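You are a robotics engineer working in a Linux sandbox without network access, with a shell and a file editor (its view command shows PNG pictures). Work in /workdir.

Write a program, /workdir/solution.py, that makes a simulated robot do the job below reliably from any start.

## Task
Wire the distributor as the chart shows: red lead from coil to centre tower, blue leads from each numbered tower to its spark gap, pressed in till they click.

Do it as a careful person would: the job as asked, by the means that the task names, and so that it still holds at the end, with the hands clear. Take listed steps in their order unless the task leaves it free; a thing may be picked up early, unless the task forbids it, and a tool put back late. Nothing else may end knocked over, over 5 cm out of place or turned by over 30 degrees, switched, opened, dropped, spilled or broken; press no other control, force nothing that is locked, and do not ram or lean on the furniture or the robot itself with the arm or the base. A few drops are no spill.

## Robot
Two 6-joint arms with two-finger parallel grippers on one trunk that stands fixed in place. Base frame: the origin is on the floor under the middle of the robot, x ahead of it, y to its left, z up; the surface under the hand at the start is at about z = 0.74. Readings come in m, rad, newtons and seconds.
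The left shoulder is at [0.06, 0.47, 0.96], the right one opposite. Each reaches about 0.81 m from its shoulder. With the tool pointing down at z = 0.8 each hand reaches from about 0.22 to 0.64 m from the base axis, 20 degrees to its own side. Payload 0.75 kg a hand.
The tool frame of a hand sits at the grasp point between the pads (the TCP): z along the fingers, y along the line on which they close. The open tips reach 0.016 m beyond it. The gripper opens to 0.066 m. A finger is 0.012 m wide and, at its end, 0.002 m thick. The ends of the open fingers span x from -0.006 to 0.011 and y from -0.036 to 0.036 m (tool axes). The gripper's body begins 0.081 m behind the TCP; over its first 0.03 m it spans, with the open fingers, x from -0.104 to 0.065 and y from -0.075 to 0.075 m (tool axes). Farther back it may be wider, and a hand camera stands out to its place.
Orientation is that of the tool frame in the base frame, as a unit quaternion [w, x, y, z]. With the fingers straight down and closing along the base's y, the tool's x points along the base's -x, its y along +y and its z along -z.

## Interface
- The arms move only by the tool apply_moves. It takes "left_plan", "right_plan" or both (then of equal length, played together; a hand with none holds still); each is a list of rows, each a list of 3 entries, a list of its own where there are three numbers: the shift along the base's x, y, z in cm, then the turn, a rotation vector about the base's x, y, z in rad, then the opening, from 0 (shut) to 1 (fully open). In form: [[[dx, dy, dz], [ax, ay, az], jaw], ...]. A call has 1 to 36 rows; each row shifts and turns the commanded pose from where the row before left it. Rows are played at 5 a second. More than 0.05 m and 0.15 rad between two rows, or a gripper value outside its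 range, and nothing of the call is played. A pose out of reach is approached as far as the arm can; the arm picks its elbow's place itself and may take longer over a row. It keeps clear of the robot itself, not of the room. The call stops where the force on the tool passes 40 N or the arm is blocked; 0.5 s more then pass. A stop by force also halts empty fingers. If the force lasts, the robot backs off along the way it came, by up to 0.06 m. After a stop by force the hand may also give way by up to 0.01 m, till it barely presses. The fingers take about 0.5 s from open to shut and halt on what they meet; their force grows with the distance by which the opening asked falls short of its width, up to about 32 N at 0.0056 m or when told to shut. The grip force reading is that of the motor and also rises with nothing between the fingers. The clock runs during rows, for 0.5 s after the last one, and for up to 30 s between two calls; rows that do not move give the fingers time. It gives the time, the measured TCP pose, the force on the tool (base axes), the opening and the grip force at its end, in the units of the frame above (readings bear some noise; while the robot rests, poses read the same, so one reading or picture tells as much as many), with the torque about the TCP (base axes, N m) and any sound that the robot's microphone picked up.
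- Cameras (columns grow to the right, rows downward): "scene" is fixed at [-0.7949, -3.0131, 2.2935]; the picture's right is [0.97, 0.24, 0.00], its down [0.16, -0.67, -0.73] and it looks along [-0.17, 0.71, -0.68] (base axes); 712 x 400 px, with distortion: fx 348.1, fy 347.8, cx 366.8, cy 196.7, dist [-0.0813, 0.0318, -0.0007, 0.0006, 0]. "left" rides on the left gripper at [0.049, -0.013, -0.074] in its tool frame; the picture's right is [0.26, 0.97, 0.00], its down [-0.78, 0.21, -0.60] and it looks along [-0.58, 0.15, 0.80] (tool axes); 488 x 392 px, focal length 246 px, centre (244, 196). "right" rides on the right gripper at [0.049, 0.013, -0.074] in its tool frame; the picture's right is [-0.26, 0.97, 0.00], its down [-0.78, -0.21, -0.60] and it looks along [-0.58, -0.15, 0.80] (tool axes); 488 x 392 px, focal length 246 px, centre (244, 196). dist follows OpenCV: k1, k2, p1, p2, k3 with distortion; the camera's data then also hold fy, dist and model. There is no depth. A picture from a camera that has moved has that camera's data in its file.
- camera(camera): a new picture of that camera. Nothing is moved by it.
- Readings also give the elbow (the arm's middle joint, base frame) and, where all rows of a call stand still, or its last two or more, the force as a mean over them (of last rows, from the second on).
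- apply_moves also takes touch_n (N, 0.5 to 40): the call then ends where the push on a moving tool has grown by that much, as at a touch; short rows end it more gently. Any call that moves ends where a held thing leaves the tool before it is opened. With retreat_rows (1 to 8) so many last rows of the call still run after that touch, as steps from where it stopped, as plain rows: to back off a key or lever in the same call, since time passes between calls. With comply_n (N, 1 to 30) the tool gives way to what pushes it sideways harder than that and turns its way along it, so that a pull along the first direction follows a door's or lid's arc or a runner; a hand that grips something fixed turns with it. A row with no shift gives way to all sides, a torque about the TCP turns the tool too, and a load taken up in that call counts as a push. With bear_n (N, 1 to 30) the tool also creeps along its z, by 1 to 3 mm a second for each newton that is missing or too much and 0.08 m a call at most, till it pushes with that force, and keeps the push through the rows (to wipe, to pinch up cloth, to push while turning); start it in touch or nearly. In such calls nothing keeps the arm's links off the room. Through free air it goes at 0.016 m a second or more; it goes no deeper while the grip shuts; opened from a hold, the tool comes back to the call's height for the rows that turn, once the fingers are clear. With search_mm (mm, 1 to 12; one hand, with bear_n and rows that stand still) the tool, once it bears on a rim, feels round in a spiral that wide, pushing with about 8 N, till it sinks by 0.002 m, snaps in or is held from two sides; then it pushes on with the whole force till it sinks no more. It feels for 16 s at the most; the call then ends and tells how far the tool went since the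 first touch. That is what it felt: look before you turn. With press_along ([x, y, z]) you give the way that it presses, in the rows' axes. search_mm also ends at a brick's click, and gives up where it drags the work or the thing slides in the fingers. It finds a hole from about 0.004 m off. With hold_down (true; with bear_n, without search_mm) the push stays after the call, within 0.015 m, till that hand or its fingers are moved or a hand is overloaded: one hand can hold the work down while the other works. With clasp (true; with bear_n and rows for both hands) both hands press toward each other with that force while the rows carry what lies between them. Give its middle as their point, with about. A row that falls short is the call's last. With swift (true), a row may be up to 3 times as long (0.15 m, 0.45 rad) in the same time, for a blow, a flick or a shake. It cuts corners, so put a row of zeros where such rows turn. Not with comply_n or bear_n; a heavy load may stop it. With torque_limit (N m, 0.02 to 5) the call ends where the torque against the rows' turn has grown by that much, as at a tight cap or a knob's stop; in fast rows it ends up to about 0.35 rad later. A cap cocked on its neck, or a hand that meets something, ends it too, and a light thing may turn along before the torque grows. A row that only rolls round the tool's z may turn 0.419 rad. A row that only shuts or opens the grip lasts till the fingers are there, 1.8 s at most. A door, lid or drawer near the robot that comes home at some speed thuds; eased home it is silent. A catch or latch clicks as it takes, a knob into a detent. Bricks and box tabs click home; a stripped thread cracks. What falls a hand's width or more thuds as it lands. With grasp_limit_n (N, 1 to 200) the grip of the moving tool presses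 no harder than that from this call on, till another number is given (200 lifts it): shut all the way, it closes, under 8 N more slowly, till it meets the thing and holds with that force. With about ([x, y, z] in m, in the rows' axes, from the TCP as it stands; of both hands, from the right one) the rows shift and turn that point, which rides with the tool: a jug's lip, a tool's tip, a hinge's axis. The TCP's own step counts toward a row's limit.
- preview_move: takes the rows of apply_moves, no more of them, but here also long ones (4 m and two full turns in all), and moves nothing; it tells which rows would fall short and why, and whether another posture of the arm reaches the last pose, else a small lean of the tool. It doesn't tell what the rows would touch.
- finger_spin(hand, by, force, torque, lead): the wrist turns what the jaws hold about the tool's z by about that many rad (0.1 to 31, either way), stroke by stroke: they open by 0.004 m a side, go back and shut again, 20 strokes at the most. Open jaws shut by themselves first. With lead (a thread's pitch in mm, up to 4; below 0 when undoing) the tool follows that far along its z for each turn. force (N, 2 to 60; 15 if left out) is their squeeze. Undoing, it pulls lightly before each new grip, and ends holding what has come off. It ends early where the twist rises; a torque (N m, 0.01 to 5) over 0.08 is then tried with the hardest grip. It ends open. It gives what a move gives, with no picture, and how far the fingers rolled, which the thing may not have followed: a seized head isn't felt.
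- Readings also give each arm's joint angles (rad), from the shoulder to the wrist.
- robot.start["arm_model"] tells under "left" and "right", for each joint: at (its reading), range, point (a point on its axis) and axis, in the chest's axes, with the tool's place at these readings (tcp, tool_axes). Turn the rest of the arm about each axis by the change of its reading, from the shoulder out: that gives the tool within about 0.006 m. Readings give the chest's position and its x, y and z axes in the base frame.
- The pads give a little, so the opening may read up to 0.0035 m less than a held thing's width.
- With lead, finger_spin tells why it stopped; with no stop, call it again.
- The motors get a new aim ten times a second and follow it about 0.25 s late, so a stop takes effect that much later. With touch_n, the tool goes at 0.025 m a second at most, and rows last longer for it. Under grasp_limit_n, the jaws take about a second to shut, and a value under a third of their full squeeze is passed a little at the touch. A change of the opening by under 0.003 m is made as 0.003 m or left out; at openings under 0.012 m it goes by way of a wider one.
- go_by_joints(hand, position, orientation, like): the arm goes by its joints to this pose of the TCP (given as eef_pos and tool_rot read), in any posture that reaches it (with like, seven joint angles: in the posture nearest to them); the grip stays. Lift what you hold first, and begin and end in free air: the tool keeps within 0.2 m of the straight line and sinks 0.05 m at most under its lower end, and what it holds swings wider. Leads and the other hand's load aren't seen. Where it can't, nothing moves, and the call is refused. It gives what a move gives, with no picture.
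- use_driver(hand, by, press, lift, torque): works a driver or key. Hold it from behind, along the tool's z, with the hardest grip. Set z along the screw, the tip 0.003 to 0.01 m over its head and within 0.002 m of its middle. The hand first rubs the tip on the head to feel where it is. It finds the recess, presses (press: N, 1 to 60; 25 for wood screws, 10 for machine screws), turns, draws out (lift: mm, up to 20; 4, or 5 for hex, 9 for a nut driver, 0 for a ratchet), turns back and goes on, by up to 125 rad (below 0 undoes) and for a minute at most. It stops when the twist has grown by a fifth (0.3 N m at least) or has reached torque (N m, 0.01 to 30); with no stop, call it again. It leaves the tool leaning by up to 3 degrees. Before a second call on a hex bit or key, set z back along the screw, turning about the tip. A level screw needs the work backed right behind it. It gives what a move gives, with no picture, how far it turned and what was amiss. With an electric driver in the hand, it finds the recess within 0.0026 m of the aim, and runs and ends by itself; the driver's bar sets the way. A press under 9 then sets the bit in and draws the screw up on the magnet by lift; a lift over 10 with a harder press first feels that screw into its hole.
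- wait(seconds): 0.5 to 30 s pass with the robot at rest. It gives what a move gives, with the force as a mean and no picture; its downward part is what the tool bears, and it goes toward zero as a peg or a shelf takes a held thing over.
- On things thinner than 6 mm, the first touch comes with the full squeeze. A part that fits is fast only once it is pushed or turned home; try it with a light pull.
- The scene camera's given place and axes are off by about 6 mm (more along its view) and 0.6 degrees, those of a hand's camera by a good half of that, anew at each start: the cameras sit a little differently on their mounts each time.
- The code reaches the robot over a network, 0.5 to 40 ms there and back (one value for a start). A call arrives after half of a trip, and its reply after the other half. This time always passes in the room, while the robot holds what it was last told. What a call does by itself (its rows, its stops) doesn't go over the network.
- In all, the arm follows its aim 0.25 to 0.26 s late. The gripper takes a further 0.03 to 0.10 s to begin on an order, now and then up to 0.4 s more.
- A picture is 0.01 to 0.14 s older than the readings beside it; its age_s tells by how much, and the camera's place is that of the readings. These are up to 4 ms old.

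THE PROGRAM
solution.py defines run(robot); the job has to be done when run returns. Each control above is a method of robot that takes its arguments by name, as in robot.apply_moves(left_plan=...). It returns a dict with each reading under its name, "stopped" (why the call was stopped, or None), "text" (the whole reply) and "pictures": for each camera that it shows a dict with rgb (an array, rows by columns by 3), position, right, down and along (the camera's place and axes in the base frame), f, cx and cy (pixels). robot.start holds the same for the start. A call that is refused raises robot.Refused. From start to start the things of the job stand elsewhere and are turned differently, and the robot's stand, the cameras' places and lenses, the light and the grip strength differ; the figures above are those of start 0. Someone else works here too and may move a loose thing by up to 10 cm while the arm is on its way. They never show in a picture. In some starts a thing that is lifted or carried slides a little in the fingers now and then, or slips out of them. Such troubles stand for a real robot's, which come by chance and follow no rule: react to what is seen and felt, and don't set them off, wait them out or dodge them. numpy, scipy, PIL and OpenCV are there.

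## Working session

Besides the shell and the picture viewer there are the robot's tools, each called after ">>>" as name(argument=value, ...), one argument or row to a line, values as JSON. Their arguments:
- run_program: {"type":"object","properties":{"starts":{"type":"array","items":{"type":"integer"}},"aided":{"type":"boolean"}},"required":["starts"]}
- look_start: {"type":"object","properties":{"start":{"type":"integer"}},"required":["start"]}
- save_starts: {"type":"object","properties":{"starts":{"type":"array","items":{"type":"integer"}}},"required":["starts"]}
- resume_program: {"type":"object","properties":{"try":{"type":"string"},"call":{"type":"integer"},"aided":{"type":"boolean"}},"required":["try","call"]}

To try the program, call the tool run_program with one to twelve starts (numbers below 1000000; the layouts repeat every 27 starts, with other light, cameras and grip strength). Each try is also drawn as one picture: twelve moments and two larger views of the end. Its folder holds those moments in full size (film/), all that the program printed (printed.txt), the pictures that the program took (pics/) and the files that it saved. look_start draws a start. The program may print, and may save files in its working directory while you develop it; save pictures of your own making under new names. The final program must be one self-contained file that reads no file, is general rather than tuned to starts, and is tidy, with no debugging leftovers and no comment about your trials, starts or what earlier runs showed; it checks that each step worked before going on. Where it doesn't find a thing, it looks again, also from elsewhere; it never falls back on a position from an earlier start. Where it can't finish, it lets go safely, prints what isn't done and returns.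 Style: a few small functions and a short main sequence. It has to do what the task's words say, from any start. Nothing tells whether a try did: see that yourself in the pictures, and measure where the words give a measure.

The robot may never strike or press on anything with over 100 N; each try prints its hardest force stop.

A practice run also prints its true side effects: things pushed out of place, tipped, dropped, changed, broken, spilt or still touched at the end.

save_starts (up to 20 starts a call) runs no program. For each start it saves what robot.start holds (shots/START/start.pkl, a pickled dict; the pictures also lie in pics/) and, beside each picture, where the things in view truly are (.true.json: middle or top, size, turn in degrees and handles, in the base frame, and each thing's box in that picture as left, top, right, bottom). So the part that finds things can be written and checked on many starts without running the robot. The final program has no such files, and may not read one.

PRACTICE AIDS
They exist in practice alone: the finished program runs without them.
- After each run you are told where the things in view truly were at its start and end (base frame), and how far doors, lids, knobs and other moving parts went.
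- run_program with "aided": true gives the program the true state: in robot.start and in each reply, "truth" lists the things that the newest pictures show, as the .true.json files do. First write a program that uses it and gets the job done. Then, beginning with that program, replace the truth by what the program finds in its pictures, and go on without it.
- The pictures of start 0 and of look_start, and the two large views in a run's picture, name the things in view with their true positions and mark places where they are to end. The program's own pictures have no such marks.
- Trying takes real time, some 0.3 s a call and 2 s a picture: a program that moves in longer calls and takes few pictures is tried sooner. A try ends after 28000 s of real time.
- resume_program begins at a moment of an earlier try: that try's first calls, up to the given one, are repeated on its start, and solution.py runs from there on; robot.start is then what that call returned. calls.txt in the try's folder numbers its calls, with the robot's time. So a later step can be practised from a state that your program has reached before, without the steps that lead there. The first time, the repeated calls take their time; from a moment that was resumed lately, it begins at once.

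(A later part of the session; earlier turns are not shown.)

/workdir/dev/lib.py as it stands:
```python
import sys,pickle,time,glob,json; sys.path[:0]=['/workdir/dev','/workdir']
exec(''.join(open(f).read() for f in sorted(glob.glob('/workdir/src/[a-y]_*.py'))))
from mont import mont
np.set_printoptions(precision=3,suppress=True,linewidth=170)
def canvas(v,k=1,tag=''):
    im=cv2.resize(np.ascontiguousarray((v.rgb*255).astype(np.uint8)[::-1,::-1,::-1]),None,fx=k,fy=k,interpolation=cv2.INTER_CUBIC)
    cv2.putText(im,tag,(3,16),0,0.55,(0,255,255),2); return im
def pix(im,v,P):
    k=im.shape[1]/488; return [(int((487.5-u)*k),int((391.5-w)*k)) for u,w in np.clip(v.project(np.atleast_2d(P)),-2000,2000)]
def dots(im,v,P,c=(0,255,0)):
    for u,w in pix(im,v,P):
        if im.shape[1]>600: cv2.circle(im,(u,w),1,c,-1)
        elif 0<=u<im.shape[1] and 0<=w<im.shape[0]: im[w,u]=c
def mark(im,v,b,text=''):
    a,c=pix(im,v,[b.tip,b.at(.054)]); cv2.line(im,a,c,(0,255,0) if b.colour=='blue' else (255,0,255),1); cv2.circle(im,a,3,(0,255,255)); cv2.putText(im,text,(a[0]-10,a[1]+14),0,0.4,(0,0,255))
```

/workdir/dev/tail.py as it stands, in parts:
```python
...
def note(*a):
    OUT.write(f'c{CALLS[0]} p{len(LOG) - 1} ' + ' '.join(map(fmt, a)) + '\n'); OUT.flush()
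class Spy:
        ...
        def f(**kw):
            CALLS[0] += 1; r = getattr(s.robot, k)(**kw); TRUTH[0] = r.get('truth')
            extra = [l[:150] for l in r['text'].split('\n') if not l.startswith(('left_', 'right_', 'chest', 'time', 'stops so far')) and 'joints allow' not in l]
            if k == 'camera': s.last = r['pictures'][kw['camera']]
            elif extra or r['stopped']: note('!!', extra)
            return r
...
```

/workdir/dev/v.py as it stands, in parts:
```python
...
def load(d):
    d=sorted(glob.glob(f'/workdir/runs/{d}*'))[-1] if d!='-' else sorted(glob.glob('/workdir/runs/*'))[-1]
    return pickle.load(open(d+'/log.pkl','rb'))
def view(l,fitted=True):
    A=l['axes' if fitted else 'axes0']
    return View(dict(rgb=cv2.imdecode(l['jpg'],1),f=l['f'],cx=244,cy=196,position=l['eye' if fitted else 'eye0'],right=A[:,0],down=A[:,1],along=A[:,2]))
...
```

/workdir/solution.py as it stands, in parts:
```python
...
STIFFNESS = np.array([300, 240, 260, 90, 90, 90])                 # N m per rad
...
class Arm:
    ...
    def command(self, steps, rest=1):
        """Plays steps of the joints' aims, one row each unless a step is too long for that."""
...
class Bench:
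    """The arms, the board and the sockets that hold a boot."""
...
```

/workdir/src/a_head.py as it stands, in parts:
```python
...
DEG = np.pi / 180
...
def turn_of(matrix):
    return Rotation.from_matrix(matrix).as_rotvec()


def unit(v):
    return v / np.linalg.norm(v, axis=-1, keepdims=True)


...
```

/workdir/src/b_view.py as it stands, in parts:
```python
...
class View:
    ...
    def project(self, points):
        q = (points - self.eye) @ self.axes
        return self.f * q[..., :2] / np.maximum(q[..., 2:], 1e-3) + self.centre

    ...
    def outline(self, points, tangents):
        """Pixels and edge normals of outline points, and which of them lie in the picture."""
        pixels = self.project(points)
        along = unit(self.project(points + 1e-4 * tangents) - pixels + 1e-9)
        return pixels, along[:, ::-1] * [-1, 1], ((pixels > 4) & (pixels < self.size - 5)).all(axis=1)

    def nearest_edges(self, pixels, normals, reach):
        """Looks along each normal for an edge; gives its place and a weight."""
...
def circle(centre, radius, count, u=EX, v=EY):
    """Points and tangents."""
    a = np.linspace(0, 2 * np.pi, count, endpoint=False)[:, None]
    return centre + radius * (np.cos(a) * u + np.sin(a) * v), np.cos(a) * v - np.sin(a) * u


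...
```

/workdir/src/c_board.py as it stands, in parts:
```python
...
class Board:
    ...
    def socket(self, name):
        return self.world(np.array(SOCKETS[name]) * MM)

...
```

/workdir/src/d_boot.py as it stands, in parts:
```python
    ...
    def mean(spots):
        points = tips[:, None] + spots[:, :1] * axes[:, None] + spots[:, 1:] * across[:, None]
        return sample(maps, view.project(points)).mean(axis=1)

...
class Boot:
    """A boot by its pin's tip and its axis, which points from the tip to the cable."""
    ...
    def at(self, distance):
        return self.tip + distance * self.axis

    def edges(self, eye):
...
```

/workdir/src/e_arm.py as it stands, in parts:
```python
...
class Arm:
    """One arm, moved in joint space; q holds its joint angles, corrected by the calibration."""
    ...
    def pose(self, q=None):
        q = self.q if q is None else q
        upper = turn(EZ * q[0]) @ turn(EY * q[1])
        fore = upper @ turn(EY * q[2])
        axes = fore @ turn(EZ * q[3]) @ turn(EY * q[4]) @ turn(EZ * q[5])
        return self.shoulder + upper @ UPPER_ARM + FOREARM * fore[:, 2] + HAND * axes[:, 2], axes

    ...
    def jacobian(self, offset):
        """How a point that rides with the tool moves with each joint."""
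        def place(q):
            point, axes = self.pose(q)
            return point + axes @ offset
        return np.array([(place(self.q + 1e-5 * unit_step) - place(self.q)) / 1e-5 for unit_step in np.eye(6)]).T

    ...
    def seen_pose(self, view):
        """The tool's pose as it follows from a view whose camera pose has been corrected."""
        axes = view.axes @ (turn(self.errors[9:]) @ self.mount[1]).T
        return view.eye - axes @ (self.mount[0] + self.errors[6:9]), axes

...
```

View /workdir/pics/a.png

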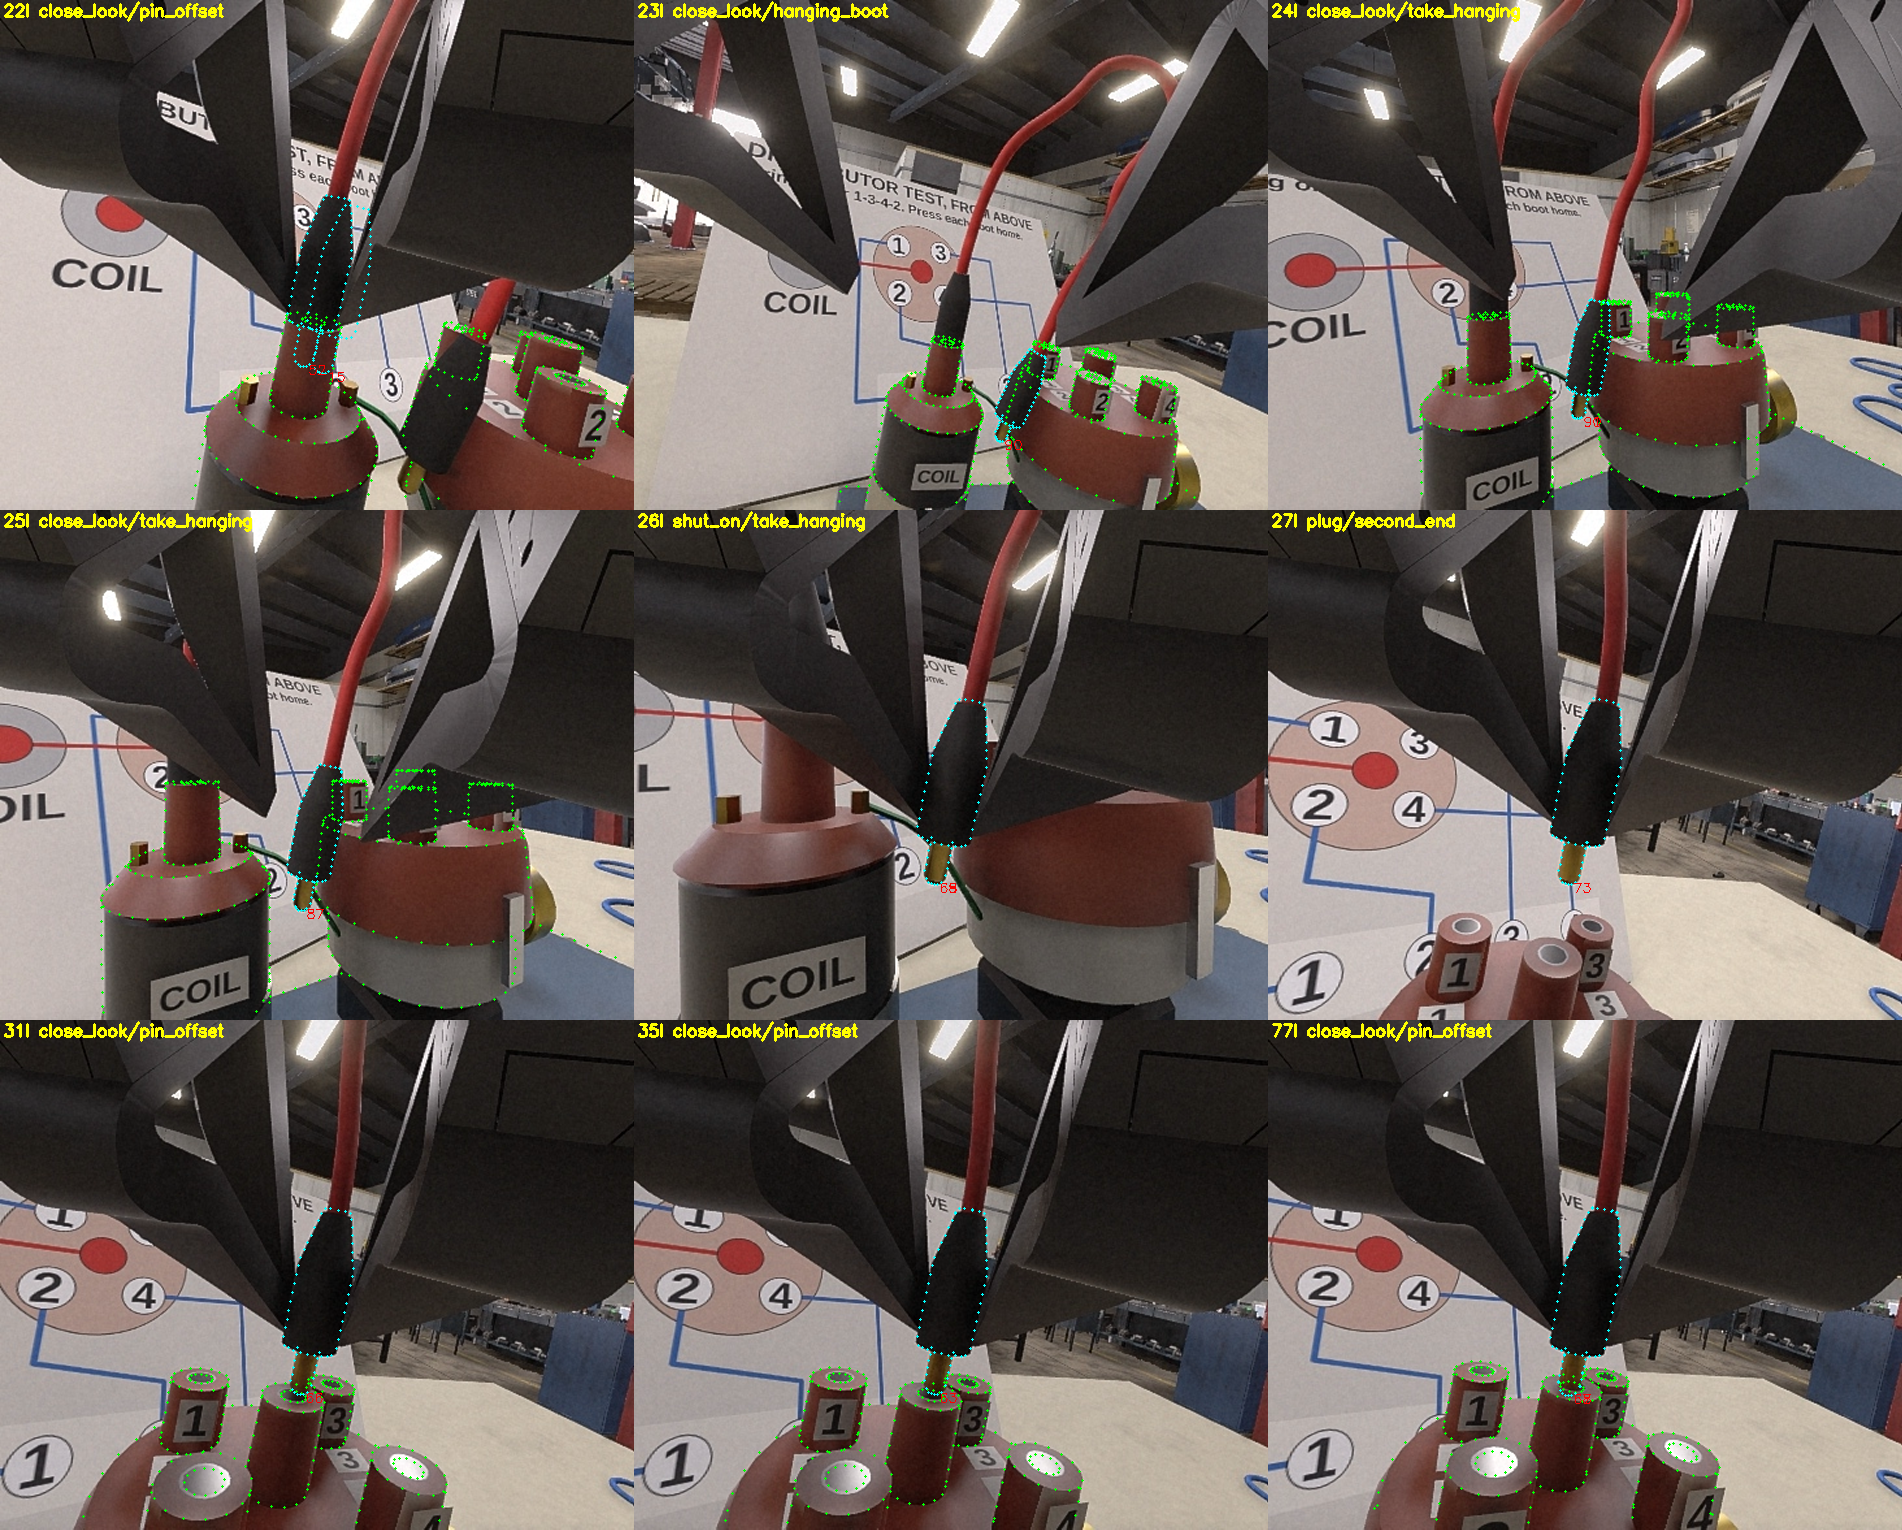

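```bash
cd /workdir && cat > dev/t1.py <<'E'
from v import *
log=load('014')
class R: pass
arm=Arm.__new__(Arm); arm.side=1; arm.shoulder=np.array([.06,.47,.96])
prev=None
for i in list(range(16,23))+list(range(27,89)):
    l=log[i]; arm.mount=l['mount']; arm.errors=l['errors']; arm.reading=l['reading']
    v=view(l); p,a=arm.seen_pose(v); p0,a0=arm.pose()
    B=Board(*l['board']); tip,axis,ag=max(l['fits'],key=lambda f:f[2])
    top=B.socket('coil' if i<23 else 'centre tower'); held=(tip-p)@a
    print(i,l['call'],'dq',np.round((l['reading']-prev)*1e3).astype(int) if prev is not None else '', 'off',((tip-top)*1e3).round(1),'kin',((p0+a0@held-top)*1e3).round(1),'held',(held*1e3).round(1),'rot',(turn_of(a@a0.T)/DEG).round(1), 'ax',(axis[:2]/DEG).round(1))
    prev=l['reading']
print(arm.q, arm.jacobian(held).round(3))
E
python dev/t1.py | head -60; python dev/t1.py | tail -4
```

```text
16 70 dq  off [ 2.2  1.1 24.7] kin [ 2.2  1.1 24.7] held [18.   0.  28.4] rot [0. 0. 0.] ax [ 0.  -0.3]
17 72 dq [  -7   15   32  102  -26 -115] off [-2.3  0.4  9.5] kin [-2.3  0.4  9.5] held [18.1 -0.  28.2] rot [-0.  0. -0.] ax [ 0.1 -0.1]
18 73 dq [0 0 0 0 0 0] off [-2.6 -1.1 11.2] kin [-2.6  0.5  9.6] held [18.2 -0.  27.9] rot [ 0.   0.2 -0.2] ax [ 0.2 -0.2]
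19 75 dq [ 5 14 -6 -4 -4  7] off [-0.3  0.1  3.9] kin [-0.1  1.3  3.3] held [18.1 -0.  28.2] rot [-0.1  0.1 -0.2] ax [ 0.7 -0.5]
20 77 dq [ 0 -3  4  7 -5 -9] off [-0.8 -0.5  4.8] kin [-0.5  0.9  4.2] held [18.1  0.  28.2] rot [-0.1  0.1 -0.2] ax [ 0.7 -0.2]
21 79 dq [  0  14  -7 -14   0  21] off [ 1.6 -0.6 -2.1] kin [ 1.4  0.  -2.9] held [17.3  0.7 29.9] rot [-0.  -0.  -0.2] ax [ 0.9 -1.6]
22 90 dq [ -2  17   7  14   2 -19] off [ -0.9   1.2 -14.3] kin [ -1.3   2.2 -15. ] held [17.   0.6 29.2] rot [-0.   0.1 -0.2] ax [ 1.8 -1.7]
27 105 dq [ -94  227 -553 -433  223  455] off [-0.4  1.6 23. ] kin [-0.4  1.6 23. ] held [21.2  0.1 22.9] rot [0. 0. 0.] ax [0.9 0.3]
28 107 dq [ -5  23  14  67 -30 -56] off [1.  0.2 8.3] kin [1.  0.2 8.3] held [21.3 -0.  22.7] rot [ 0.  0. -0.] ax [-0.3 -0.2]
29 108 dq [0 0 0 0 0 0] off [ 1.  -1.3  9.8] kin [1.1 0.2 8.3] held [21.2  0.  22.7] rot [ 0.2 -0.1 -0. ] ax [-0.5 -0.4]
30 110 dq [ 0 14 -7 10  0 -5] off [ 2.4 -1.4  3.3] kin [2.5 0.1 2.2] held [21.2  0.  22.8] rot [ 0.2 -0.1 -0.1] ax [-0.5 -0.8]
31 112 dq [ 0  5  1 -2 -8  2] off [ 1.8 -2.3  0.5] kin [ 1.8 -1.  -1. ] held [21.3 -0.  22.6] rot [ 0.1 -0.1  0. ] ax [-0.1 -0.9]
32 114 dq [  0   0  -5 -15  12  16] off [ 0.8 -1.5  0.6] kin [ 0.8  0.  -1. ] held [21.5 -0.  22.4] rot [ 0.1 -0.   0.1] ax [ 0.7 -1.3]
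33 116 dq [ 5 -5  0 -4  0  1] off [ 3.  -0.3  3.6] kin [3.4 1.8 2.2] held [21.4 -0.  22.6] rot [ 0.2 -0.1 -0. ] ax [ 0.4 -1. ]
34 118 dq [ -5  -4   9  18  -4 -15] off [ 1.4 -0.7  3. ] kin [1.5 0.7 2.6] held [21.3 -0.  22.7] rot [ 0.2 -0.1 -0. ] ax [-0.1 -1. ]
35 120 dq [-2  4  2  5 -3 -4] off [ 0.7 -0.9  0.5] kin [ 0.5  0.1 -0.4] held [21.3 -0.  22.6] rot [ 0.2 -0.   0. ] ax [-0.1 -1.2]
36 122 dq [ 2  0  0 -5  2 -2] off [ 0.8 -0.8  0.8] kin [ 0.9  1.1 -0.9] held [21.4 -0.1 22.6] rot [ 0.1 -0.1 -0. ] ax [ 0.3 -0.9]
37 124 dq [  0 -14  17  10  -9  -8] off [0.1 0.  4.3] kin [0.3 2.  3. ] held [21.3 -0.  22.7] rot [ 0.2 -0.1 -0.1] ax [-0.3 -0.7]
38 126 dq [  0   9  -7 -10   3  19] off [-1.2  0.6  0.2] kin [-1.1  2.1 -1.1] held [22.  -0.1 21.7] rot [ 0.1 -0.   0. ] ax [ 1.1 -1.8]
39 128 dq [ 0 -6  0  5 -1 -9] off [0.1 0.  4.8] kin [-0.   1.5  3.5] held [21.7 -0.1 22. ] rot [ 0.2 -0.  -0. ] ax [ 0.6 -1.2]
40 130 dq [  1   6 -14   2  -2  -2] off [ 2.9 -1.4  7.5] kin [ 2.3 -0.6  5.8] held [21.7 -0.1 21.9] rot [ 0.1 -0.   0.1] ax [ 0.1 -0.6]
41 132 dq [  0  10 -10  -7   3   7] off [ 3.4 -2.4  3.7] kin [ 2.7 -1.5  2.5] held [21.7 -0.1 22. ] rot [ 0.2 -0.1  0.1] ax [ 0.1 -0.8]
42 134 dq [2 0 5 0 2 0] off [ 3.5 -0.4  1. ] kin [2.9 0.8 0. ] held [21.8 -0.1 21.9] rot [0.1 0.  0. ] ax [ 0.7 -1.2]
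43 136 dq [ 0  0 -2  0  0  0] off [ 3.4 -0.8  1.6] kin [3.1 0.4 0.9] held [21.8 -0.2 21.9] rot [ 0.2 -0.1 -0. ] ax [ 0.6 -1.1]
44 139 dq [  0   9 -12  -4  -2   7] off [ 4.3 -2.   0.5] kin [ 3.8 -1.6 -0.1] held [22.  -0.2 21.6] rot [ 0.1 -0.   0.1] ax [ 1.1 -1.2]
45 141 dq [  2  -4  -2 -10   7   6] off [ 3.7 -1.5  2.5] kin [ 3.9 -0.2  2.2] held [22.2 -0.3 21.2] rot [ 0.2 -0.1 -0. ] ax [ 1.8 -1.4]
46 143 dq [ -2 -10  25   7  -7 -11] off [1.2 0.2 1.2] kin [ 0.9  1.6 -0.6] held [22.  -0.2 21.6] rot [ 0.  -0.1  0. ] ax [ 1.8 -1.3]
47 145 dq [ -3   0  -2  15  -3 -10] off [-0.  -1.9  3.9] kin [0.2 0.1 1.6] held [22.4 -0.3 20.9] rot [ 0.  -0.2 -0. ] ax [ 1.7 -1.5]
48 147 dq [  3  -2 -12 -21   3  19] off [ 3.  -1.9  7.3] kin [ 2.2 -1.2  6.7] held [22.  -0.2 21.4] rot [ 0.1 -0.1  0. ] ax [ 1.3 -0.8]
49 149 dq [ -2   4  10  18   0 -19] off [ 1.5 -0.7  2. ] kin [1.3 0.5 0.5] held [22.1 -0.2 21.5] rot [ 0.1 -0.1  0. ] ax [ 1.6 -1.3]
50 151 dq [-1  8 -9  3 -1  5] off [ 2.3 -2.3  0.6] kin [ 2.  -1.1 -0.8] held [22.  -0.2 21.5] rot [ 0.1 -0.2  0.1] ax [ 0.9 -1.4]
51 153 dq [ 1 -1 -1 -7  1  2] off [ 2.8 -2.1  0.8] kin [ 2.2 -1.1 -0.3] held [21.9 -0.2 21.7] rot [ 0.1 -0.1  0.1] ax [ 1.1 -1.2]
52 155 dq [  0 -18  28   2   0   0] off [-0.5  1.7  1.3] kin [-0.6  3.1  0.2] held [21.9 -0.2 21.7] rot [0.1 0.  0. ] ax [ 1.4 -1.7]
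53 157 dq [-5 -3 -7  0  0 -2] off [-1.7 -2.1  6.6] kin [-2.1 -1.3  5.4] held [21.7 -0.6 21.9] rot [ 0.2 -0.   0.1] ax [1.1 0.1]
54 159 dq [ 5 -4 15 -2  0  0] off [-1.2  2.   2.6] kin [-1.3  3.4  1.4] held [21.5 -0.6 22.2] rot [ 0.2 -0.1 -0. ] ax [ 1.3 -0.3]
55 161 dq [-3  0 -5  6 -1 -4] off [-1.9 -0.5  4.7] kin [-1.4  1.   4.1] held [21.4 -0.5 22.4] rot [ 0.2 -0.  -0. ] ax [0.6 0.1]
56 164 dq [ 2  9 -2  1 -4 -5] off [-0.1  0.4  0.5] kin [-0.6  1.5 -0.8] held [21.6 -0.5 22.1] rot [ 0.2 -0.1 -0. ] ax [ 1.2 -0.2]
57 166 dq [  0 -12  -1  -3   5   7] off [0.1 0.4 8.6] kin [-0.3  1.6  7.3] held [21.6 -0.5 22.1] rot [ 0.1 -0.1  0.1] ax [0.6 0.2]
58 168 dq [  5  17 -13   3  -7  -5] off [ 3.9 -0.4  2.7] kin [4.2 1.  2. ] held [21.3 -0.5 22.6] rot [ 0.2 -0.  -0. ] ax [0.4 0.4]
59 170 dq [ -2  12 -21   0   4   0] off [ 5.6 -3.8  3.2] kin [ 5.6 -2.4  2.4] held [21.2 -0.4 22.6] rot [ 0.2 -0.  -0. ] ax [-0.3  0.8]
60 172 dq [  2   0   0 -22   7  21] off [ 4.2 -1.8  0.6] kin [ 4.1 -0.7  0.3] held [21.5 -0.4 22.2] rot [ 0.2 -0.  -0. ] ax [1.1 0.1]
61 174 dq [  0   4   4  24  -7 -18] off [ 6.  -1.7  0.5] kin [ 5.8 -0.  -2. ] held [21.5 -0.4 22.3] rot [ 0.  -0.1 -0. ] ax [0.2 0. ]
62 176 dq [  0  -7   9   5   0 -12] off [ 4.7 -0.1  0.5] kin [ 4.7  1.4 -0.7] held [21.8 -0.5 21.8] rot [ 0.1 -0.1 -0. ] ax [ 0.9 -0. ]
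63 178 dq [-7 -9 12 -7  2 11] off [-1.1 -1.6  0.6] kin [-1.   0.1 -0.3] held [21.9 -0.5 21.6] rot [ 0.1 -0.1 -0. ] ax [ 1.5 -0.7]
64 180 dq [  5   0  -9 -12   1  14] off [ 2.3 -0.6  4. ] kin [2.  0.5 2.8] held [21.7 -0.5 21.8] rot [ 0.1 -0.   0.1] ax [ 1.1 -0.3]
65 182 dq [-3  0 -2 -2  0 -4] off [ 0.3 -2.8  4.4] kin [ 0.6 -1.5  3.6] held [21.7 -0.4 21.9] rot [ 0.2 -0.1 -0.1] ax [1. 0.]
66 184 dq [ 5  0  4 -3  0  7] off [2.2 0.2 2.3] kin [2.6 1.7 1.5] held [21.7 -0.2 22.1] rot [ 0.1 -0.   0. ] ax [ 0.5 -0.5]
67 187 dq [-5  7 -5  9  7 -9] off [ 0.9 -1.1  0.5] kin [ 1.   0.7 -1.4] held [21.8 -0.2 21.9] rot [ 0.  -0.1 -0. ] ax [ 0.4 -0.7]
68 189 dq [  0 -12   7   3  -1  -3] off [ 1.1 -0.6  5.9] kin [1.1 1.  4.2] held [21.7 -0.2 22.2] rot [ 0.1 -0.1 -0. ] ax [-0.1 -0.3]
69 191 dq [ 1  2  1  5 -7 -7] off [ 1.9 -0.8  5.8] kin [1.7 0.6 3.5] held [21.7 -0.2 21.9] rot [ 0.1 -0.1  0. ] ax [-0.6  0. ]
70 193 dq [  0  10 -10  -5   0   3] off [ 3.3 -1.8  2. ] kin [ 2.5 -1.   0.5] held [21.6 -0.2 22.3] rot [ 0.1 -0.2  0.1] ax [-0.4  0.1]
71 195 dq [ 0  0  2 -7  1 11] off [ 2.6 -1.5  0.4] kin [ 1.7 -0.6 -1. ] held [21.5 -0.1 22.4] rot [ 0.1 -0.1  0.1] ax [-0.2 -0.3]
72 197 dq [ 0 -2  1 -2 -1  2] off [ 2.2 -1.4  0.4] kin [ 1.5 -0.8 -0. ] held [21.5 -0.2 22.4] rot [ 0.2 -0.   0.1] ax [-0.2 -0.3]
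73 200 dq [  2   0   4  20   1 -21] off [4.3 0.9 0.4] kin [ 3.6  1.8 -0.7] held [21.6 -0.2 22.3] rot [ 0.1 -0.   0. ] ax [-0.3 -0.3]
74 202 dq [  2 -10   9  -4  -5   3] off [3.2 1.1 4.3] kin [3.3 2.8 2.8] held [21.6 -0.2 22. ] rot [ 0.1 -0.  -0.1] ax [-0.6  0. ]
75 204 dq [-9 -9 17 -2 -2  2] off [-3.2 -0.4  2.5] kin [-3.2  0.7  1.7] held [21.5 -0.1 22.3] rot [ 0.2 -0.   0. ] ax [-0.2 -0.4]
76 206 dq [ 4 -7  2 -8  0  5] off [-2.1  0.5  6.1] kin [-1.8  2.1  5.2] held [21.5 -0.2 22.4] rot [ 0.2 -0.  -0.1] ax [-0.3  0. ]
77 208 dq [-2 11  0 10  2 -7] off [-2.3  2.  -1. ] kin [-2.9  2.8 -2.1] held [21.8 -0.2 22. ] rot [ 0.2 -0.   0. ] ax [ 0.4 -0.9]
78 210 dq [  2 -18  12  14  -5 -17] off [-2.1  2.7  7.5] kin [-1.7  4.4  6.7] held [21.8 -0.3 21.8] rot [ 0.2 -0.  -0. ] ax [-0.4 -0.1]
79 212 dq [ -2  19 -37 -23  10  21] off [-0.4 -2.9  8.3] kin [-0.1 -1.4  7.1] held [21.6 -0.2 22.1] rot [ 0.2 -0.1 -0. ] ax [-0.5  0.4]
88 231 dq [ 0  4  3  1 -7  0] off [ 3.3 -1.8  0.5] kin [ 2.9 -0.6 -1.2] held [21.6 -0.3 22.1] rot [ 0.  -0.1  0.1] ax [-0.5 -0. ]
[-0.923  0.837  0.987  0.639  0.55  -0.818] [[ 0.521 -0.044 -0.139  0.099 -0.011  0.011]
 [ 0.474  0.058  0.183  0.055  0.194  0.019]
 [ 0.    -0.701 -0.438  0.062 -0.109 -0.   ]]Exception ignored on flushing sys.stdout:
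BrokenPipeError: [Errno 32] Broken pipe
```

```bash
cd /workdir && ls runs runs/014_start4 | head -40; sed -n 108,122p runs/014_start4/calls.txt | cut -c1-300; ls dev
```

```text
runs:
003_start0
004_start4
005_start4
006_start4
007_start4
008_start4
008_start5
008_start6
009_start4
010_start4
011_start4
012_start4
013_start4
014_start4

runs/014_start4:
calls.txt
film
film.png
log.pkl
notes.txt
pics
printed.txt
solution.py
108 338.8 s camera
109 339.9 s apply_moves
110 339.9 s camera
111 341.6 s apply_moves
112 341.6 s camera
113 342.7 s apply_moves
114 342.7 s camera
115 343.8 s apply_moves
116 343.8 s camera
117 345.0 s apply_moves
118 345.0 s camera
119 346.7 s apply_moves
120 346.8 s camera
121 347.9 s apply_moves
122 348.0 s camera
ba.py
base.py
boards.pkl
cal.py
calb.py
e1.py
e2.py
e3.py
e4.py
e5.py
kin.py
layouts.pkl
lib.py
p.pkl
show.py
stats.py
t1.py
t_board.py
t_cal.py
t_close.py
t_table.py
tail.py
v.py
x1.py
zoom.py
```

```bash
cd /workdir && cat > dev/x2.py <<'E'

def torques(arm):
    q = arm.reading; p, a = arm.pose(q); J = []
    for e in np.eye(6):
        p1, a1 = arm.pose(q + 1e-5 * e); J.append(np.r_[p1 - p, turn_of(a1 @ a.T)] / 1e-5)
    return np.array(J) @ np.r_[arm.reply['left_contact_force'], arm.reply['left_wrist_torque']]
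def run(robot):
    bench = Bench(robot); arm = bench.left; arm.opening = 0
    rec = []
    def step(d, rest=3):
        d = np.array(d) * 1e-3; q0, t0 = arm.reading, torques(arm)
        arm.command([d], rest); q1, t1 = arm.reading, torques(arm)
        rec.append((d, q1, t1, arm.reply['left_eef_pos'], arm.reply['left_tool_rot']))
        note('cmd', (d * 1e3).round().astype(int), 'dq', ((q1 - q0) * 1e3).round().astype(int), 'tau', t1.round(2), 'daim', ((q1 - q0 - (t1 - t0) / STIFFNESS) * 1e3).round().astype(int))
    step([0, -45, 0, 0, 0, 0]); note(arm.reply['text'])
    for j, a in ((1, 10), (2, 7), (0, 3), (3, 5), (4, 5)):
        for s in (1, 1, 1, 1, 1, -1, -1, -1, -1, -1):
            step(np.eye(6)[j] * a * s)
    for k in range(3): step(np.zeros(6))
    pickle.dump(rec, open('rec.pkl', 'wb'))
E
cat src/[a-g]_*.py dev/x2.py dev/tail.py > solution.py
```

```text
(no output)
```

>>> resume_program(
  try="014_start4",
  call=103,
)

```text
start 4: the program ran to its end; ended at 401 s after 54 calls; force stops 0; side effects: wj lead b is still touched; picture: runs/015_start4/film.png
truly, at the start (base frame, m): red ignition lead middle [0.457, 0.191, 0.744]; lead boot middle [0.349, 0.186, 0.748], turned -75.0 degrees; lead boot middle [0.361, 0.143, 0.748], turned -75.0 degrees; blue ignition lead middle [0.467, 0.293, 0.744]; lead boot middle [0.343, 0.302, 0.748], turned -84.0 degrees; lead boot middle [0.347, 0.258, 0.748], turned -84.0 degrees; blue ignition lead middle [0.488, -0.337, 0.744]; lead boot middle [0.381, -0.276, 0.748], turned -110.0 degrees; lead boot middle [0.366, -0.317, 0.748], turned -110.0 degrees; blue ignition lead middle [0.484, -0.426, 0.744]; lead boot middle [0.367, -0.384, 0.748], turned -100.0 degrees; lead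 boot middle [0.36, -0.427, 0.748], turned -100.0 degrees; blue ignition lead middle [0.557, -0.509, 0.744]; lead boot middle [0.436, -0.48, 0.748], turned -93.0 degrees; lead boot middle [0.434, -0.524, 0.748], turned -93.0 degrees
truly, at the end (base frame, m): red ignition lead middle [0.537, 0.065, 1.026]; lead boot middle [0.53, 0.055, 0.898], turned -115.0 degrees; lead boot middle [0.516, 0.017, 0.969], turned -119.0 degrees; blue ignition lead middle [0.467, 0.293, 0.744]; lead boot middle [0.343, 0.302, 0.748], turned -84.0 degrees; lead boot middle [0.347, 0.258, 0.748], turned -84.0 degrees; blue ignition lead middle [0.488, -0.337, 0.744]; lead boot middle [0.381, -0.276, 0.748], turned -110.0 degrees; lead boot middle [0.366, -0.317, 0.748], turned -110.0 degrees; blue ignition lead middle [0.484, -0.426, 0.744]; lead boot middle [0.367, -0.384, 0.748], turned -100.0 degrees; lead boot middle [0.36, -0.427, 0.748], turned -100.0 degrees; blue ignition lead middle [0.557, -0.509, 0.744]; lead boot middle [0.436, -0.48, 0.748], turned -93.0 degrees; lead boot middle [0.434, -0.524, 0.748], turned -93.0 degrees; wiring chart middle [0.721, 0.026, 0.873], turned -74.0 degrees
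```

```bash
cd /workdir && cut -c1-200 runs/015_start4/notes.txt | sed 's/ p-1//'
```

```text
c1 cmd [  0 -45   0   0   0   0] dq [  2 -42  -3  -2   3  -1] tau [ 0.2   1.27  0.67 -0.07  0.11 -0.03] daim [  0 -42  -4  -2   1   0]
c1 time: 331.7
left_eef_pos: [0.5077, 0.0182, 0.9745]
left_tool_rot: [0.434, 0.253, 0.85, -0.158]
left_contact_force: [0.9, -0.3, -2.1]
left_mean force: [1.08, -0.3, -3.09]
left_wrist_torque: [-0.1, 0.0, -0.07]
left_width: 0.0158
left_grip_force: 28.1
left_joint angles: [0.843, 0.494, 0.0, 1.442, -0.595, 0.305, 0.75]
left_elbow: [0.1889, 0.3249, 1.1958]
right_eef_pos: [0.2324, -0.4696, 1.041]
right_tool_rot: [0.125, -0.161, 0.979, 0.014]
right_contact_force: [2.0, -0.8, 1.3]
right_mean force: [1.44, 0.63, 1.3]
right_wrist_torque: [-0.02, -0.03, 0.03]
right_width: 0.066
right_grip_force: 0.0
right_joint angles: [-0.106, -0.799, 0.0, 2.295, 0.096, 1.415, -0.438]
right_elbow: [-0.113, -0.451, 1.2122]
left joints allow a turn about the tool's z of: [3.84, -2.269]
chest position: [-0.0, -0.0001, 0.9601]
chest axes: [[1.0, 0.0, 0.0], [0.0, 1.0, 0.0], [0.0, 0.0, 1.0]]
c2 cmd [ 0 10  0  0  0  0] dq [ 0  0  0 -9  0  5] tau [ 0.39  1.2   1.12 -0.06  0.44 -0.  ] daim [-1  0 -2 -9 -4  5]
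c3 cmd [ 0 10  0  0  0  0] dq [ 0  0  0  6 -1 -7] tau [-0.26  0.59  0.57 -0.04  0.2   0.02] daim [ 2  3  2  6  2 -7]
c4 cmd [ 0 10  0  0  0  0] dq [ 0  0  0  5  0 -2] tau [ 0.54  0.48  1.21 -0.13  0.53 -0.08] daim [-3  0 -2  6 -4 -1]
c5 cmd [ 0 10  0  0  0  0] dq [ 0  9  0 -4  1  4] tau [ 0.5   0.67  1.38 -0.06  0.66 -0.01] daim [ 0  8 -1 -5 -1  3]
c6 cmd [ 0 10  0  0  0  0] dq [ 0  7  0  6  0 -2] tau [ 0.02  0.37  0.99 -0.02  0.38  0.04] daim [ 2  8  1  6  3 -3]
c7 cmd [  0 -10   0   0   0   0] dq [  0   0   0 -21   0  15] tau [ 0.47  0.17  0.28 -0.03  0.13 -0.05] daim [ -2   1   3 -21   3  16]
c8 cmd [  0 -10   0   0   0   0] dq [  0   0   0  15   2 -10] tau [ 0.09  0.91  0.12 -0.06 -0.03 -0.06] daim [  1  -3   1  15   4 -10]
c9 cmd [  0 -10   0   0   0   0] dq [ 0  0  0 -3 -5  0] tau [ 0.2  1.5  0.  -0.  -0.1 -0. ] daim [ 0 -3  0 -3 -4  0]
c10 cmd [  0 -10   0   0   0   0] dq [ 0 -9  0 -9  2 10] tau [-0.14  1.47  0.12 -0.06 -0.21 -0.03] daim [ 1 -9  0 -9  3 10]
c11 cmd [  0 -10   0   0   0   0] dq [  0  -9  -2 -14   3  13] tau [ 0.1  1.9  1.  -0.1  0.2  0. ] daim [ -1 -11  -6 -14  -1  13]
c12 cmd [0 0 7 0 0 0] dq [  0  -2   0  12  -2 -13] tau [-0.89  0.77 -0.83 -0.05 -0.56 -0.03] daim [  3   3   7  12   6 -13]
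c13 cmd [0 0 7 0 0 0] dq [ 0  0  5 -1 -1  2] tau [-0.59  1.18 -0.73 -0.05 -0.6  -0.05] daim [-1 -2  5 -1 -1  2]
c14 cmd [0 0 7 0 0 0] dq [ 0  0  4 -7  3 11] tau [-1.   1.6  0.2 -0.1 -0.4  0. ] daim [ 1 -2  0 -7  0 10]
c15 cmd [0 0 7 0 0 0] dq [ 0 -3 14 -2 -2  0] tau [-0.2  1.6  0.4 -0.  -0.1  0. ] daim [-3 -3 13 -2 -5  0]
c16 cmd [0 0 7 0 0 0] dq [ 2  0  8  2 -5  1] tau [-0.47  1.21 -0.64  0.03 -0.5   0.03] daim [ 3  2 12  1  0  1]
c17 cmd [ 0  0 -7  0  0  0] dq [  0   0   0  15   2 -17] tau [ 0.62  1.01  0.33  0.01  0.09 -0.02] daim [ -4   1  -4  15  -5 -16]
c18 cmd [ 0  0 -7  0  0  0] dq [ 0  0 -1  4  0 -5] tau [-0.01  1.43  0.62 -0.07  0.18 -0.03] daim [ 2 -2 -2  5 -1 -5]
c19 cmd [ 0  0 -7  0  0  0] dq [  0   0 -11 -19   2  22] tau [-0.24  1.42  0.84 -0.1   0.23 -0.02] daim [  1   0 -12 -19   1  22]
c20 cmd [ 0  0 -7  0  0  0] dq [  0   0  -5 -12   0  11] tau [-0.5  1.8  1.2 -0.1  0.2  0. ] daim [  1  -2  -6 -12   0  10]
c21 cmd [ 0  0 -7  0  0  0] dq [ 0  0 -9  0  5  0] tau [-0.5  1.6  0.9 -0.1  0.2  0. ] daim [ 0  1 -8  0  5  0]
c22 cmd [3 0 0 0 0 0] dq [ 1  0  0 -4  0  3] tau [-0.38  1.45  1.03 -0.11  0.28 -0.  ] daim [ 0  1  0 -4 -1  3]
c23 cmd [3 0 0 0 0 0] dq [  2   0   0   9   0 -14] tau [ 0.33  1.07  0.97 -0.1   0.38 -0.06] daim [  0   2   0   9  -1 -13]
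c24 cmd [3 0 0 0 0 0] dq [ 4  0 -2 -2  0  6] tau [-0.85  1.49  1.05 -0.1   0.25  0.03] daim [ 8 -2 -2 -2  1  5]
c25 cmd [3 0 0 0 0 0] dq [  3   0   0  16  -4 -21] tau [ 0.1  1.6  1.1 -0.1  0.4 -0. ] daim [  0  -1   0  16  -5 -20]
c26 cmd [3 0 0 0 0 0] dq [ 2  0  0 -7  0 10] tau [-0.2  1.9  1.2 -0.1  0.4  0. ] daim [ 3 -1  0 -7  0  9]
c27 cmd [-3  0  0  0  0  0] dq [ 0  0  0  1  0 -3] tau [-0.12  1.1   0.56 -0.06  0.16 -0.01] daim [ 0  3  2  1  3 -3]
c28 cmd [-3  0  0  0  0  0] dq [  0   0   0 -12   0  17] tau [ 0.2  1.5  0.8 -0.   0.2  0. ] daim [ -1  -2  -1 -12  -1  17]
c29 cmd [-3  0  0  0  0  0] dq [ -5   0   0  11   0 -12] tau [ 0.04  1.31  0.42 -0.05  0.01 -0.01] daim [ -4   1   1  11   2 -12]
c30 cmd [-3  0  0  0  0  0] dq [-2  0  0  7  0 -9] tau [ 0.   1.9  1.2 -0.1  0.2 -0. ] daim [-2 -2 -3  8 -2 -9]
c31 cmd [-3  0  0  0  0  0] dq [ 0  0  0 -9  0 12] tau [-0.35  0.99  0.19 -0.05 -0.09 -0.01] daim [  1   4   4 -10   4  11]
c32 cmd [0 0 0 5 0 0] dq [0 0 0 0 0 0] tau [-0.2  2.   0.8 -0.1  0.1  0. ] daim [ 0 -4 -2  0 -2  0]
c33 cmd [0 0 0 5 0 0] dq [-2  0  0 17  0 -7] tau [-0.28  1.37  0.49 -0.09  0.04 -0.03] daim [-2  3  1 17  0 -7]
c34 cmd [0 0 0 5 0 0] dq [0 0 0 0 0 0] tau [-0.54  0.92  0.14 -0.08 -0.11 -0.03] daim [1 2 1 0 2 0]
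c35 cmd [0 0 0 5 0 0] dq [0 0 0 7 0 6] tau [ 0.26  1.12  0.46 -0.05  0.16 -0.03] daim [-3 -1 -1  7 -3  6]
c36 cmd [0 0 0 5 0 0] dq [0 0 0 0 0 0] tau [ 0.   1.6  0.9 -0.1  0.3  0. ] daim [ 1 -2 -2  0 -1  0]
c37 cmd [ 0  0  0 -5  0  0] dq [ 0  0  0  4 -1 -2] tau [-0.16  1.29  0.4  -0.11  0.08 -0.07] daim [ 1  1  2  5  1 -1]
c38 cmd [ 0  0  0 -5  0  0] dq [ 0  0  0 -2  0 -7] tau [-0.09  1.27  0.1   0.02 -0.07  0.03] daim [ 0  0  1 -3  2 -8]
c39 cmd [ 0  0  0 -5  0  0] dq [0 0 0 0 0 0] tau [-0.3  1.5  0.6 -0.   0.1  0. ] daim [ 1 -1 -2  1 -2  0]
c40 cmd [ 0  0  0 -5  0  0] dq [ 0  0  0  0 -2 -9] tau [-0.24  1.17 -0.06 -0.06 -0.16 -0.04] daim [ 0  1  3  0  1 -8]
c41 cmd [ 0  0  0 -5  0  0] dq [-3  0  0 -3  3  0] tau [-0.2  1.9  0.8 -0.   0.1  0. ] daim [-3 -3 -3 -3  0 -1]
c42 cmd [0 0 0 0 5 0] dq [0 0 0 0 0 0] tau [-0.72  1.5   0.69 -0.11 -0.01 -0.01] daim [2 1 0 1 1 1]
c43 cmd [0 0 0 0 5 0] dq [  0   0   0 -16   2   9] tau [ 0.1  1.6  0.8 -0.   0.1  0. ] daim [ -3   0   0 -17   1   9]
c44 cmd [0 0 0 0 5 0] dq [0 0 0 0 5 5] tau [-0.1  2.   0.8 -0.1  0.  -0. ] daim [ 1 -2  0  1  6  5]
c45 cmd [0 0 0 0 5 0] dq [ 0  0  0 -5 14  2] tau [-0.3  1.9  1.  -0.1  0.1  0. ] daim [ 1  0 -1 -5 13  2]
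c46 cmd [0 0 0 0 5 0] dq [0 0 0 0 0 0] tau [-0.7  1.6  0.4 -0.1 -0.2 -0. ] daim [1 1 3 0 3 0]
c47 cmd [ 0  0  0  0 -5  0] dq [ 0  0  0 -4  0  3] tau [-0.7  1.9  1.2 -0.2  0.2 -0. ] daim [ 0 -1 -3 -3 -4  3]
c48 cmd [ 0  0  0  0 -5  0] dq [  0   0   0   9  -1 -10] tau [-0.4  1.9  1.2 -0.1  0.3 -0. ] daim [ -1   0   0   9  -2 -10]
c49 cmd [ 0  0  0  0 -5  0] dq [  0   0   0 -11  -6  14] tau [ 0.35  1.44  1.07 -0.03  0.47  0.01] daim [ -2   2   0 -12  -8  14]
c50 cmd [ 0  0  0  0 -5  0] dq [0 0 0 0 0 0] tau [ 0.4  2.   1.5 -0.   0.6  0. ] daim [ 0 -2 -2  0 -2  0]
c51 cmd [ 0  0  0  0 -5  0] dq [  0   0  -1   0 -19  -2] tau [-0.   1.8  0.6 -0.   0.1 -0. ] daim [  2   1   3   0 -13  -2]
c52 cmd [0 0 0 0 0 0] dq [0 0 0 0 0 0] tau [-0.6  1.8  0.4 -0.1 -0.1  0. ] daim [2 0 1 0 2 0]
c53 cmd [0 0 0 0 0 0] dq [0 0 0 0 0 0] tau [-0.   1.7  0.4 -0.   0.   0. ] daim [-2  0  0 -1 -1  0]
c54 cmd [0 0 0 0 0 0] dq [0 0 0 0 0 0] tau [-0.24  1.36  0.23 -0.04 -0.03 -0.01] daim [1 2 1 0 0 0]
```

```bash
cd /workdir && cat > dev/t1.py <<'E'
from v import *
log=load('014')
print([t for t in log[31]['truth'] if 'boot' in t['name']][:2] if log[31]['truth'] else None)
for rng in (range(18,23),range(29,89)):
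  rows=[]
  for i in rng:
    l=log[i]; tip,axis,ag=max(l['fits'],key=lambda f:f[2]); mid=tip+.027*axis
    T=[np.array(t['middle']) for t in l['truth'] if 'boot' in t['name']]
    if not T: continue
    t=min(T,key=lambda t:np.linalg.norm(t-mid)); rows.append((mid-t)*1e3)
  rows=np.array(rows); print(len(rows),rows.mean(0),rows.std(0)); print(rows[:6])
B=Board(*log[31]['board']); print(B.socket('coil'),B.socket('centre tower'))
import pickle; print(pickle.load(open('dev/layouts.pkl','rb'))[4])
E
python dev/t1.py | cut -c1-600
```

```text
[{'name': 'lead boot', 'centre': [0.53, 0.055, 0.898], 'size': [0.016, 0.016, 0.054], 'yaw': -115.0, 'tilt': 0, 'foot_top_z': [0.871, 0.925]}, {'name': 'lead boot', 'centre': [0.534, -0.053, 0.915], 'size': [0.016, 0.016, 0.054], 'yaw': -111.0, 'tilt': 1, 'foot_top_z': [0.888, 0.942]}]Traceback (most recent call last):
  File "/workdir/dev/t1.py", line 8, in <module>
    T=[np.array(t['middle']) for t in l['truth'] if 'boot' in t['name']]
                ~^^^^^^^^^^
KeyError: 'middle'
```

```bash
cd /workdir && sed -i "s/t\['middle'\]/t['centre']/" dev/t1.py && python dev/t1.py | cut -c1-600; python - <<'E'
import pickle
log=pickle.load(open('/workdir/runs/014_start4/log.pkl','rb'))
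print([(i,[ (t['tilt'],t['yaw']) for t in log[i]['truth'] if 'boot' in t['name']][1]) for i in range(27,89,4)])
print([t for t in log[3]['truth'] if 'boot' not in t['name'] and 'lead' not in t['name']])
E
```

```text
[{'name': 'lead boot', 'centre': [0.53, 0.055, 0.898], 'size': [0.016, 0.016, 0.054], 'yaw': -115.0, 'tilt': 0, 'foot_top_z': [0.871, 0.925]}, {'name': 'lead boot', 'centre': [0.534, -0.053, 0.915], 'size': [0.016, 0.016, 0.054], 'yaw': -111.0, 'tilt': 1, 'foot_top_z': [0.888, 0.942]}]
5 [-0.214  0.588 -0.135] [0.818 0.175 0.164]
[[-0.754  0.751  0.158]
 [-1.167  0.814 -0.11 ]
 [-0.683  0.421 -0.236]
 [ 0.817  0.587 -0.161]
 [ 0.716  0.369 -0.328]]
60 [-0.922  0.84   0.458] [0.375 0.318 0.266]
[[-1.162  0.529  0.82 ]
 [-0.787  1.194  0.288]
 [-1.131  0.271  0.465]
 [-0.827  0.82   0.544]
 [-0.689  0.243  0.588]
 [-0.516  0.827  0.013]]
[0.531 0.055 0.885] [ 0.531 -0.05   0.888]
(array([ 0.481, -0.067,  0.741]), {'centre': array([nan, nan, nan]), 'yaw': 0}, [{'name': 'lead boot', 'centre': [0.343, 0.302, 0.748], 'size': [0.016, 0.016, 0.054], 'yaw': -84.0, 'tilt': 90, 'foot_top_z': [0.74, 0.756], 'box': [235, 321, 245, 325]}, {'name': 'lead boot', 'centre': [0.347, 0.258, 0.748], 'size': [0.016, 0.016, 0.054], 'yaw': -84.0, 'tilt': 90, 'foot_top_z': [0.74, 0.756], 'box': [239, 313, 246, 317]}, {'name': 'lead boot', 'centre': [0.349, 0.186, 0.748], 'size': [0.016, 0.016, 0.054], 'yaw': -75.0, 'tilt': 90, 'foot_top_z': [0.74, 0.756]}, {'name': 'lead boot', 'centre': [0.
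[(27, (1, -111.0)), (31, (1, -111.0)), (35, (1, -111.0)), (39, (1, -112.0)), (43, (1, -112.0)), (47, (1, -112.0)), (51, (1, -112.0)), (55, (0, -113.0)), (59, (1, -113.0)), (63, (0, -113.0)), (67, (1, -118.0)), (71, (1, -118.0)), (75, (1, -118.0)), (79, (1, -118.0)), (83, (1, -118.0)), (87, (1, -118.0))]
[{'name': 'wiring chart', 'centre': [0.721, 0.026, 0.873], 'size': [0.42, 0.193, 0.265], 'yaw': -74.0, 'tilt': 0, 'foot_top_z': [0.74, 1.005]}]
```

```bash
cd /workdir && cat > dev/t1.py <<'E'
from v import *
log=load('014')
ims=[]
for i in (27,57,16):
    l=log[i]; v=view(l); tip,axis,ag=max(l['fits'],key=lambda f:f[2]); b=Boot(tip,axis)
    k=8; im=canvas(v,k); P=b.edges(v.eye)[0]; uv=np.array(pix(im,v,P))
    for u,w in uv: cv2.circle(im,(int(u),int(w)),2,(255,255,0),-1)
    c=uv.mean(0).astype(int); im=(255*(im/255.)**.6).astype(np.uint8); ims.append(im[c[1]-680:c[1]+620,c[0]-300:c[0]+300])
    pts,tan=b.edges(v.eye); px,n,ins=v.outline(pts,tan); f,w=v.nearest_edges(px,n,2)
    out=unit(px-v.project(b.at(.027))); m=((f-px)*n).sum(1)*np.sign((n*out).sum(1))
    s=0
    for name,cn in (('ch',2),('pin',12),('body',18),('cone',14),('tip',4),('shoulder',9),('top',5)):
        print(name,np.round(m[s:s+cn],1),'w',w[s:s+cn].mean().round(1)); s+=cn
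cv2.imwrite('pics/a.png',np.hstack(ims))
E
python dev/t1.py
```

```text
ch [0.6 0.5] w 1.0
pin [ 0.   0.   0.   0.2  0.2 -0.1  0.3  0.1  0.1  0.2  0.2  1. ] w 0.8
body [ 0.5  0.3  1.9  0.5  0.8  0.5  0.6  1.2  0.5  0.7  0.2  1.   1.4  0.9  1.1  1.1 -0.   0.5] w 0.6
cone [ 0.3  0.2 -0.1 -0.2 -0.2 -0.2 -0.1  0.1  0.1  0.1  0.1 -0.1 -0.1 -0.3] w 1.0
tip [-0.  -0.2 -0.3 -0. ] w 1.0
shoulder [-0.  -0.  -0.1  0.   0.1 -0.   0.1  0.  -0.2] w 1.0
top [-1.8  1.6  2.  -2.  -2. ] w 0.6
ch [0.4 0.4] w 1.0
pin [0.  0.1 0.1 0.1 0.1 0.7 0.2 0.1 0.2 0.3 0.1 1.5] w 0.8
body [0.3 0.  2.  0.4 0.8 0.8 0.7 0.3 0.5 0.3 1.7 1.1 1.1 0.6 1.  1.1 1.2 0.2] w 0.6
cone [ 0.   0.1 -0.3 -0.2 -0.1 -0.4 -0.5 -0.   0.1 -0.1 -0.  -0.2 -0.1 -0.3] w 1.0
tip [-0.5 -0.7 -0.9 -0.8] w 1.0
shoulder [-0.2  0.  -0.   0.3  0.2  0.2 -0.  -0.2 -0.1] w 1.0
top [ 0.4 -2.   2.  -2.   1.1] w 0.3
ch [0.4 0.7] w 1.0
pin [ 0.3  0.2  0.3  0.3  0.3 -0.   0.1  0.2  0.2  0.2  0.   2. ] w 0.8
body [ 0.4 -1.   0.8 -1.4 -1.3 -0.9 -0.5 -0.1  0.2  0.8 -0.   0.4  0.4  0.3  0.5  0.   0.3  0.5] w 0.7
cone [ 0.   0.3  0.4  0.3 -0.1  2.  -0.1  0.2  0.2  0.   0.1 -0.2 -0.5 -0.4] w 0.9
tip [ 0.1 -0.1 -0.3  0.1] w 1.0
shoulder [-0.1  0.5  1.8  0.   0.   0.  -0.4 -0.3 -0.1] w 1.0
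top [-2.  -1.8 -1.9 -1.7 -1.8] w 1.0
```

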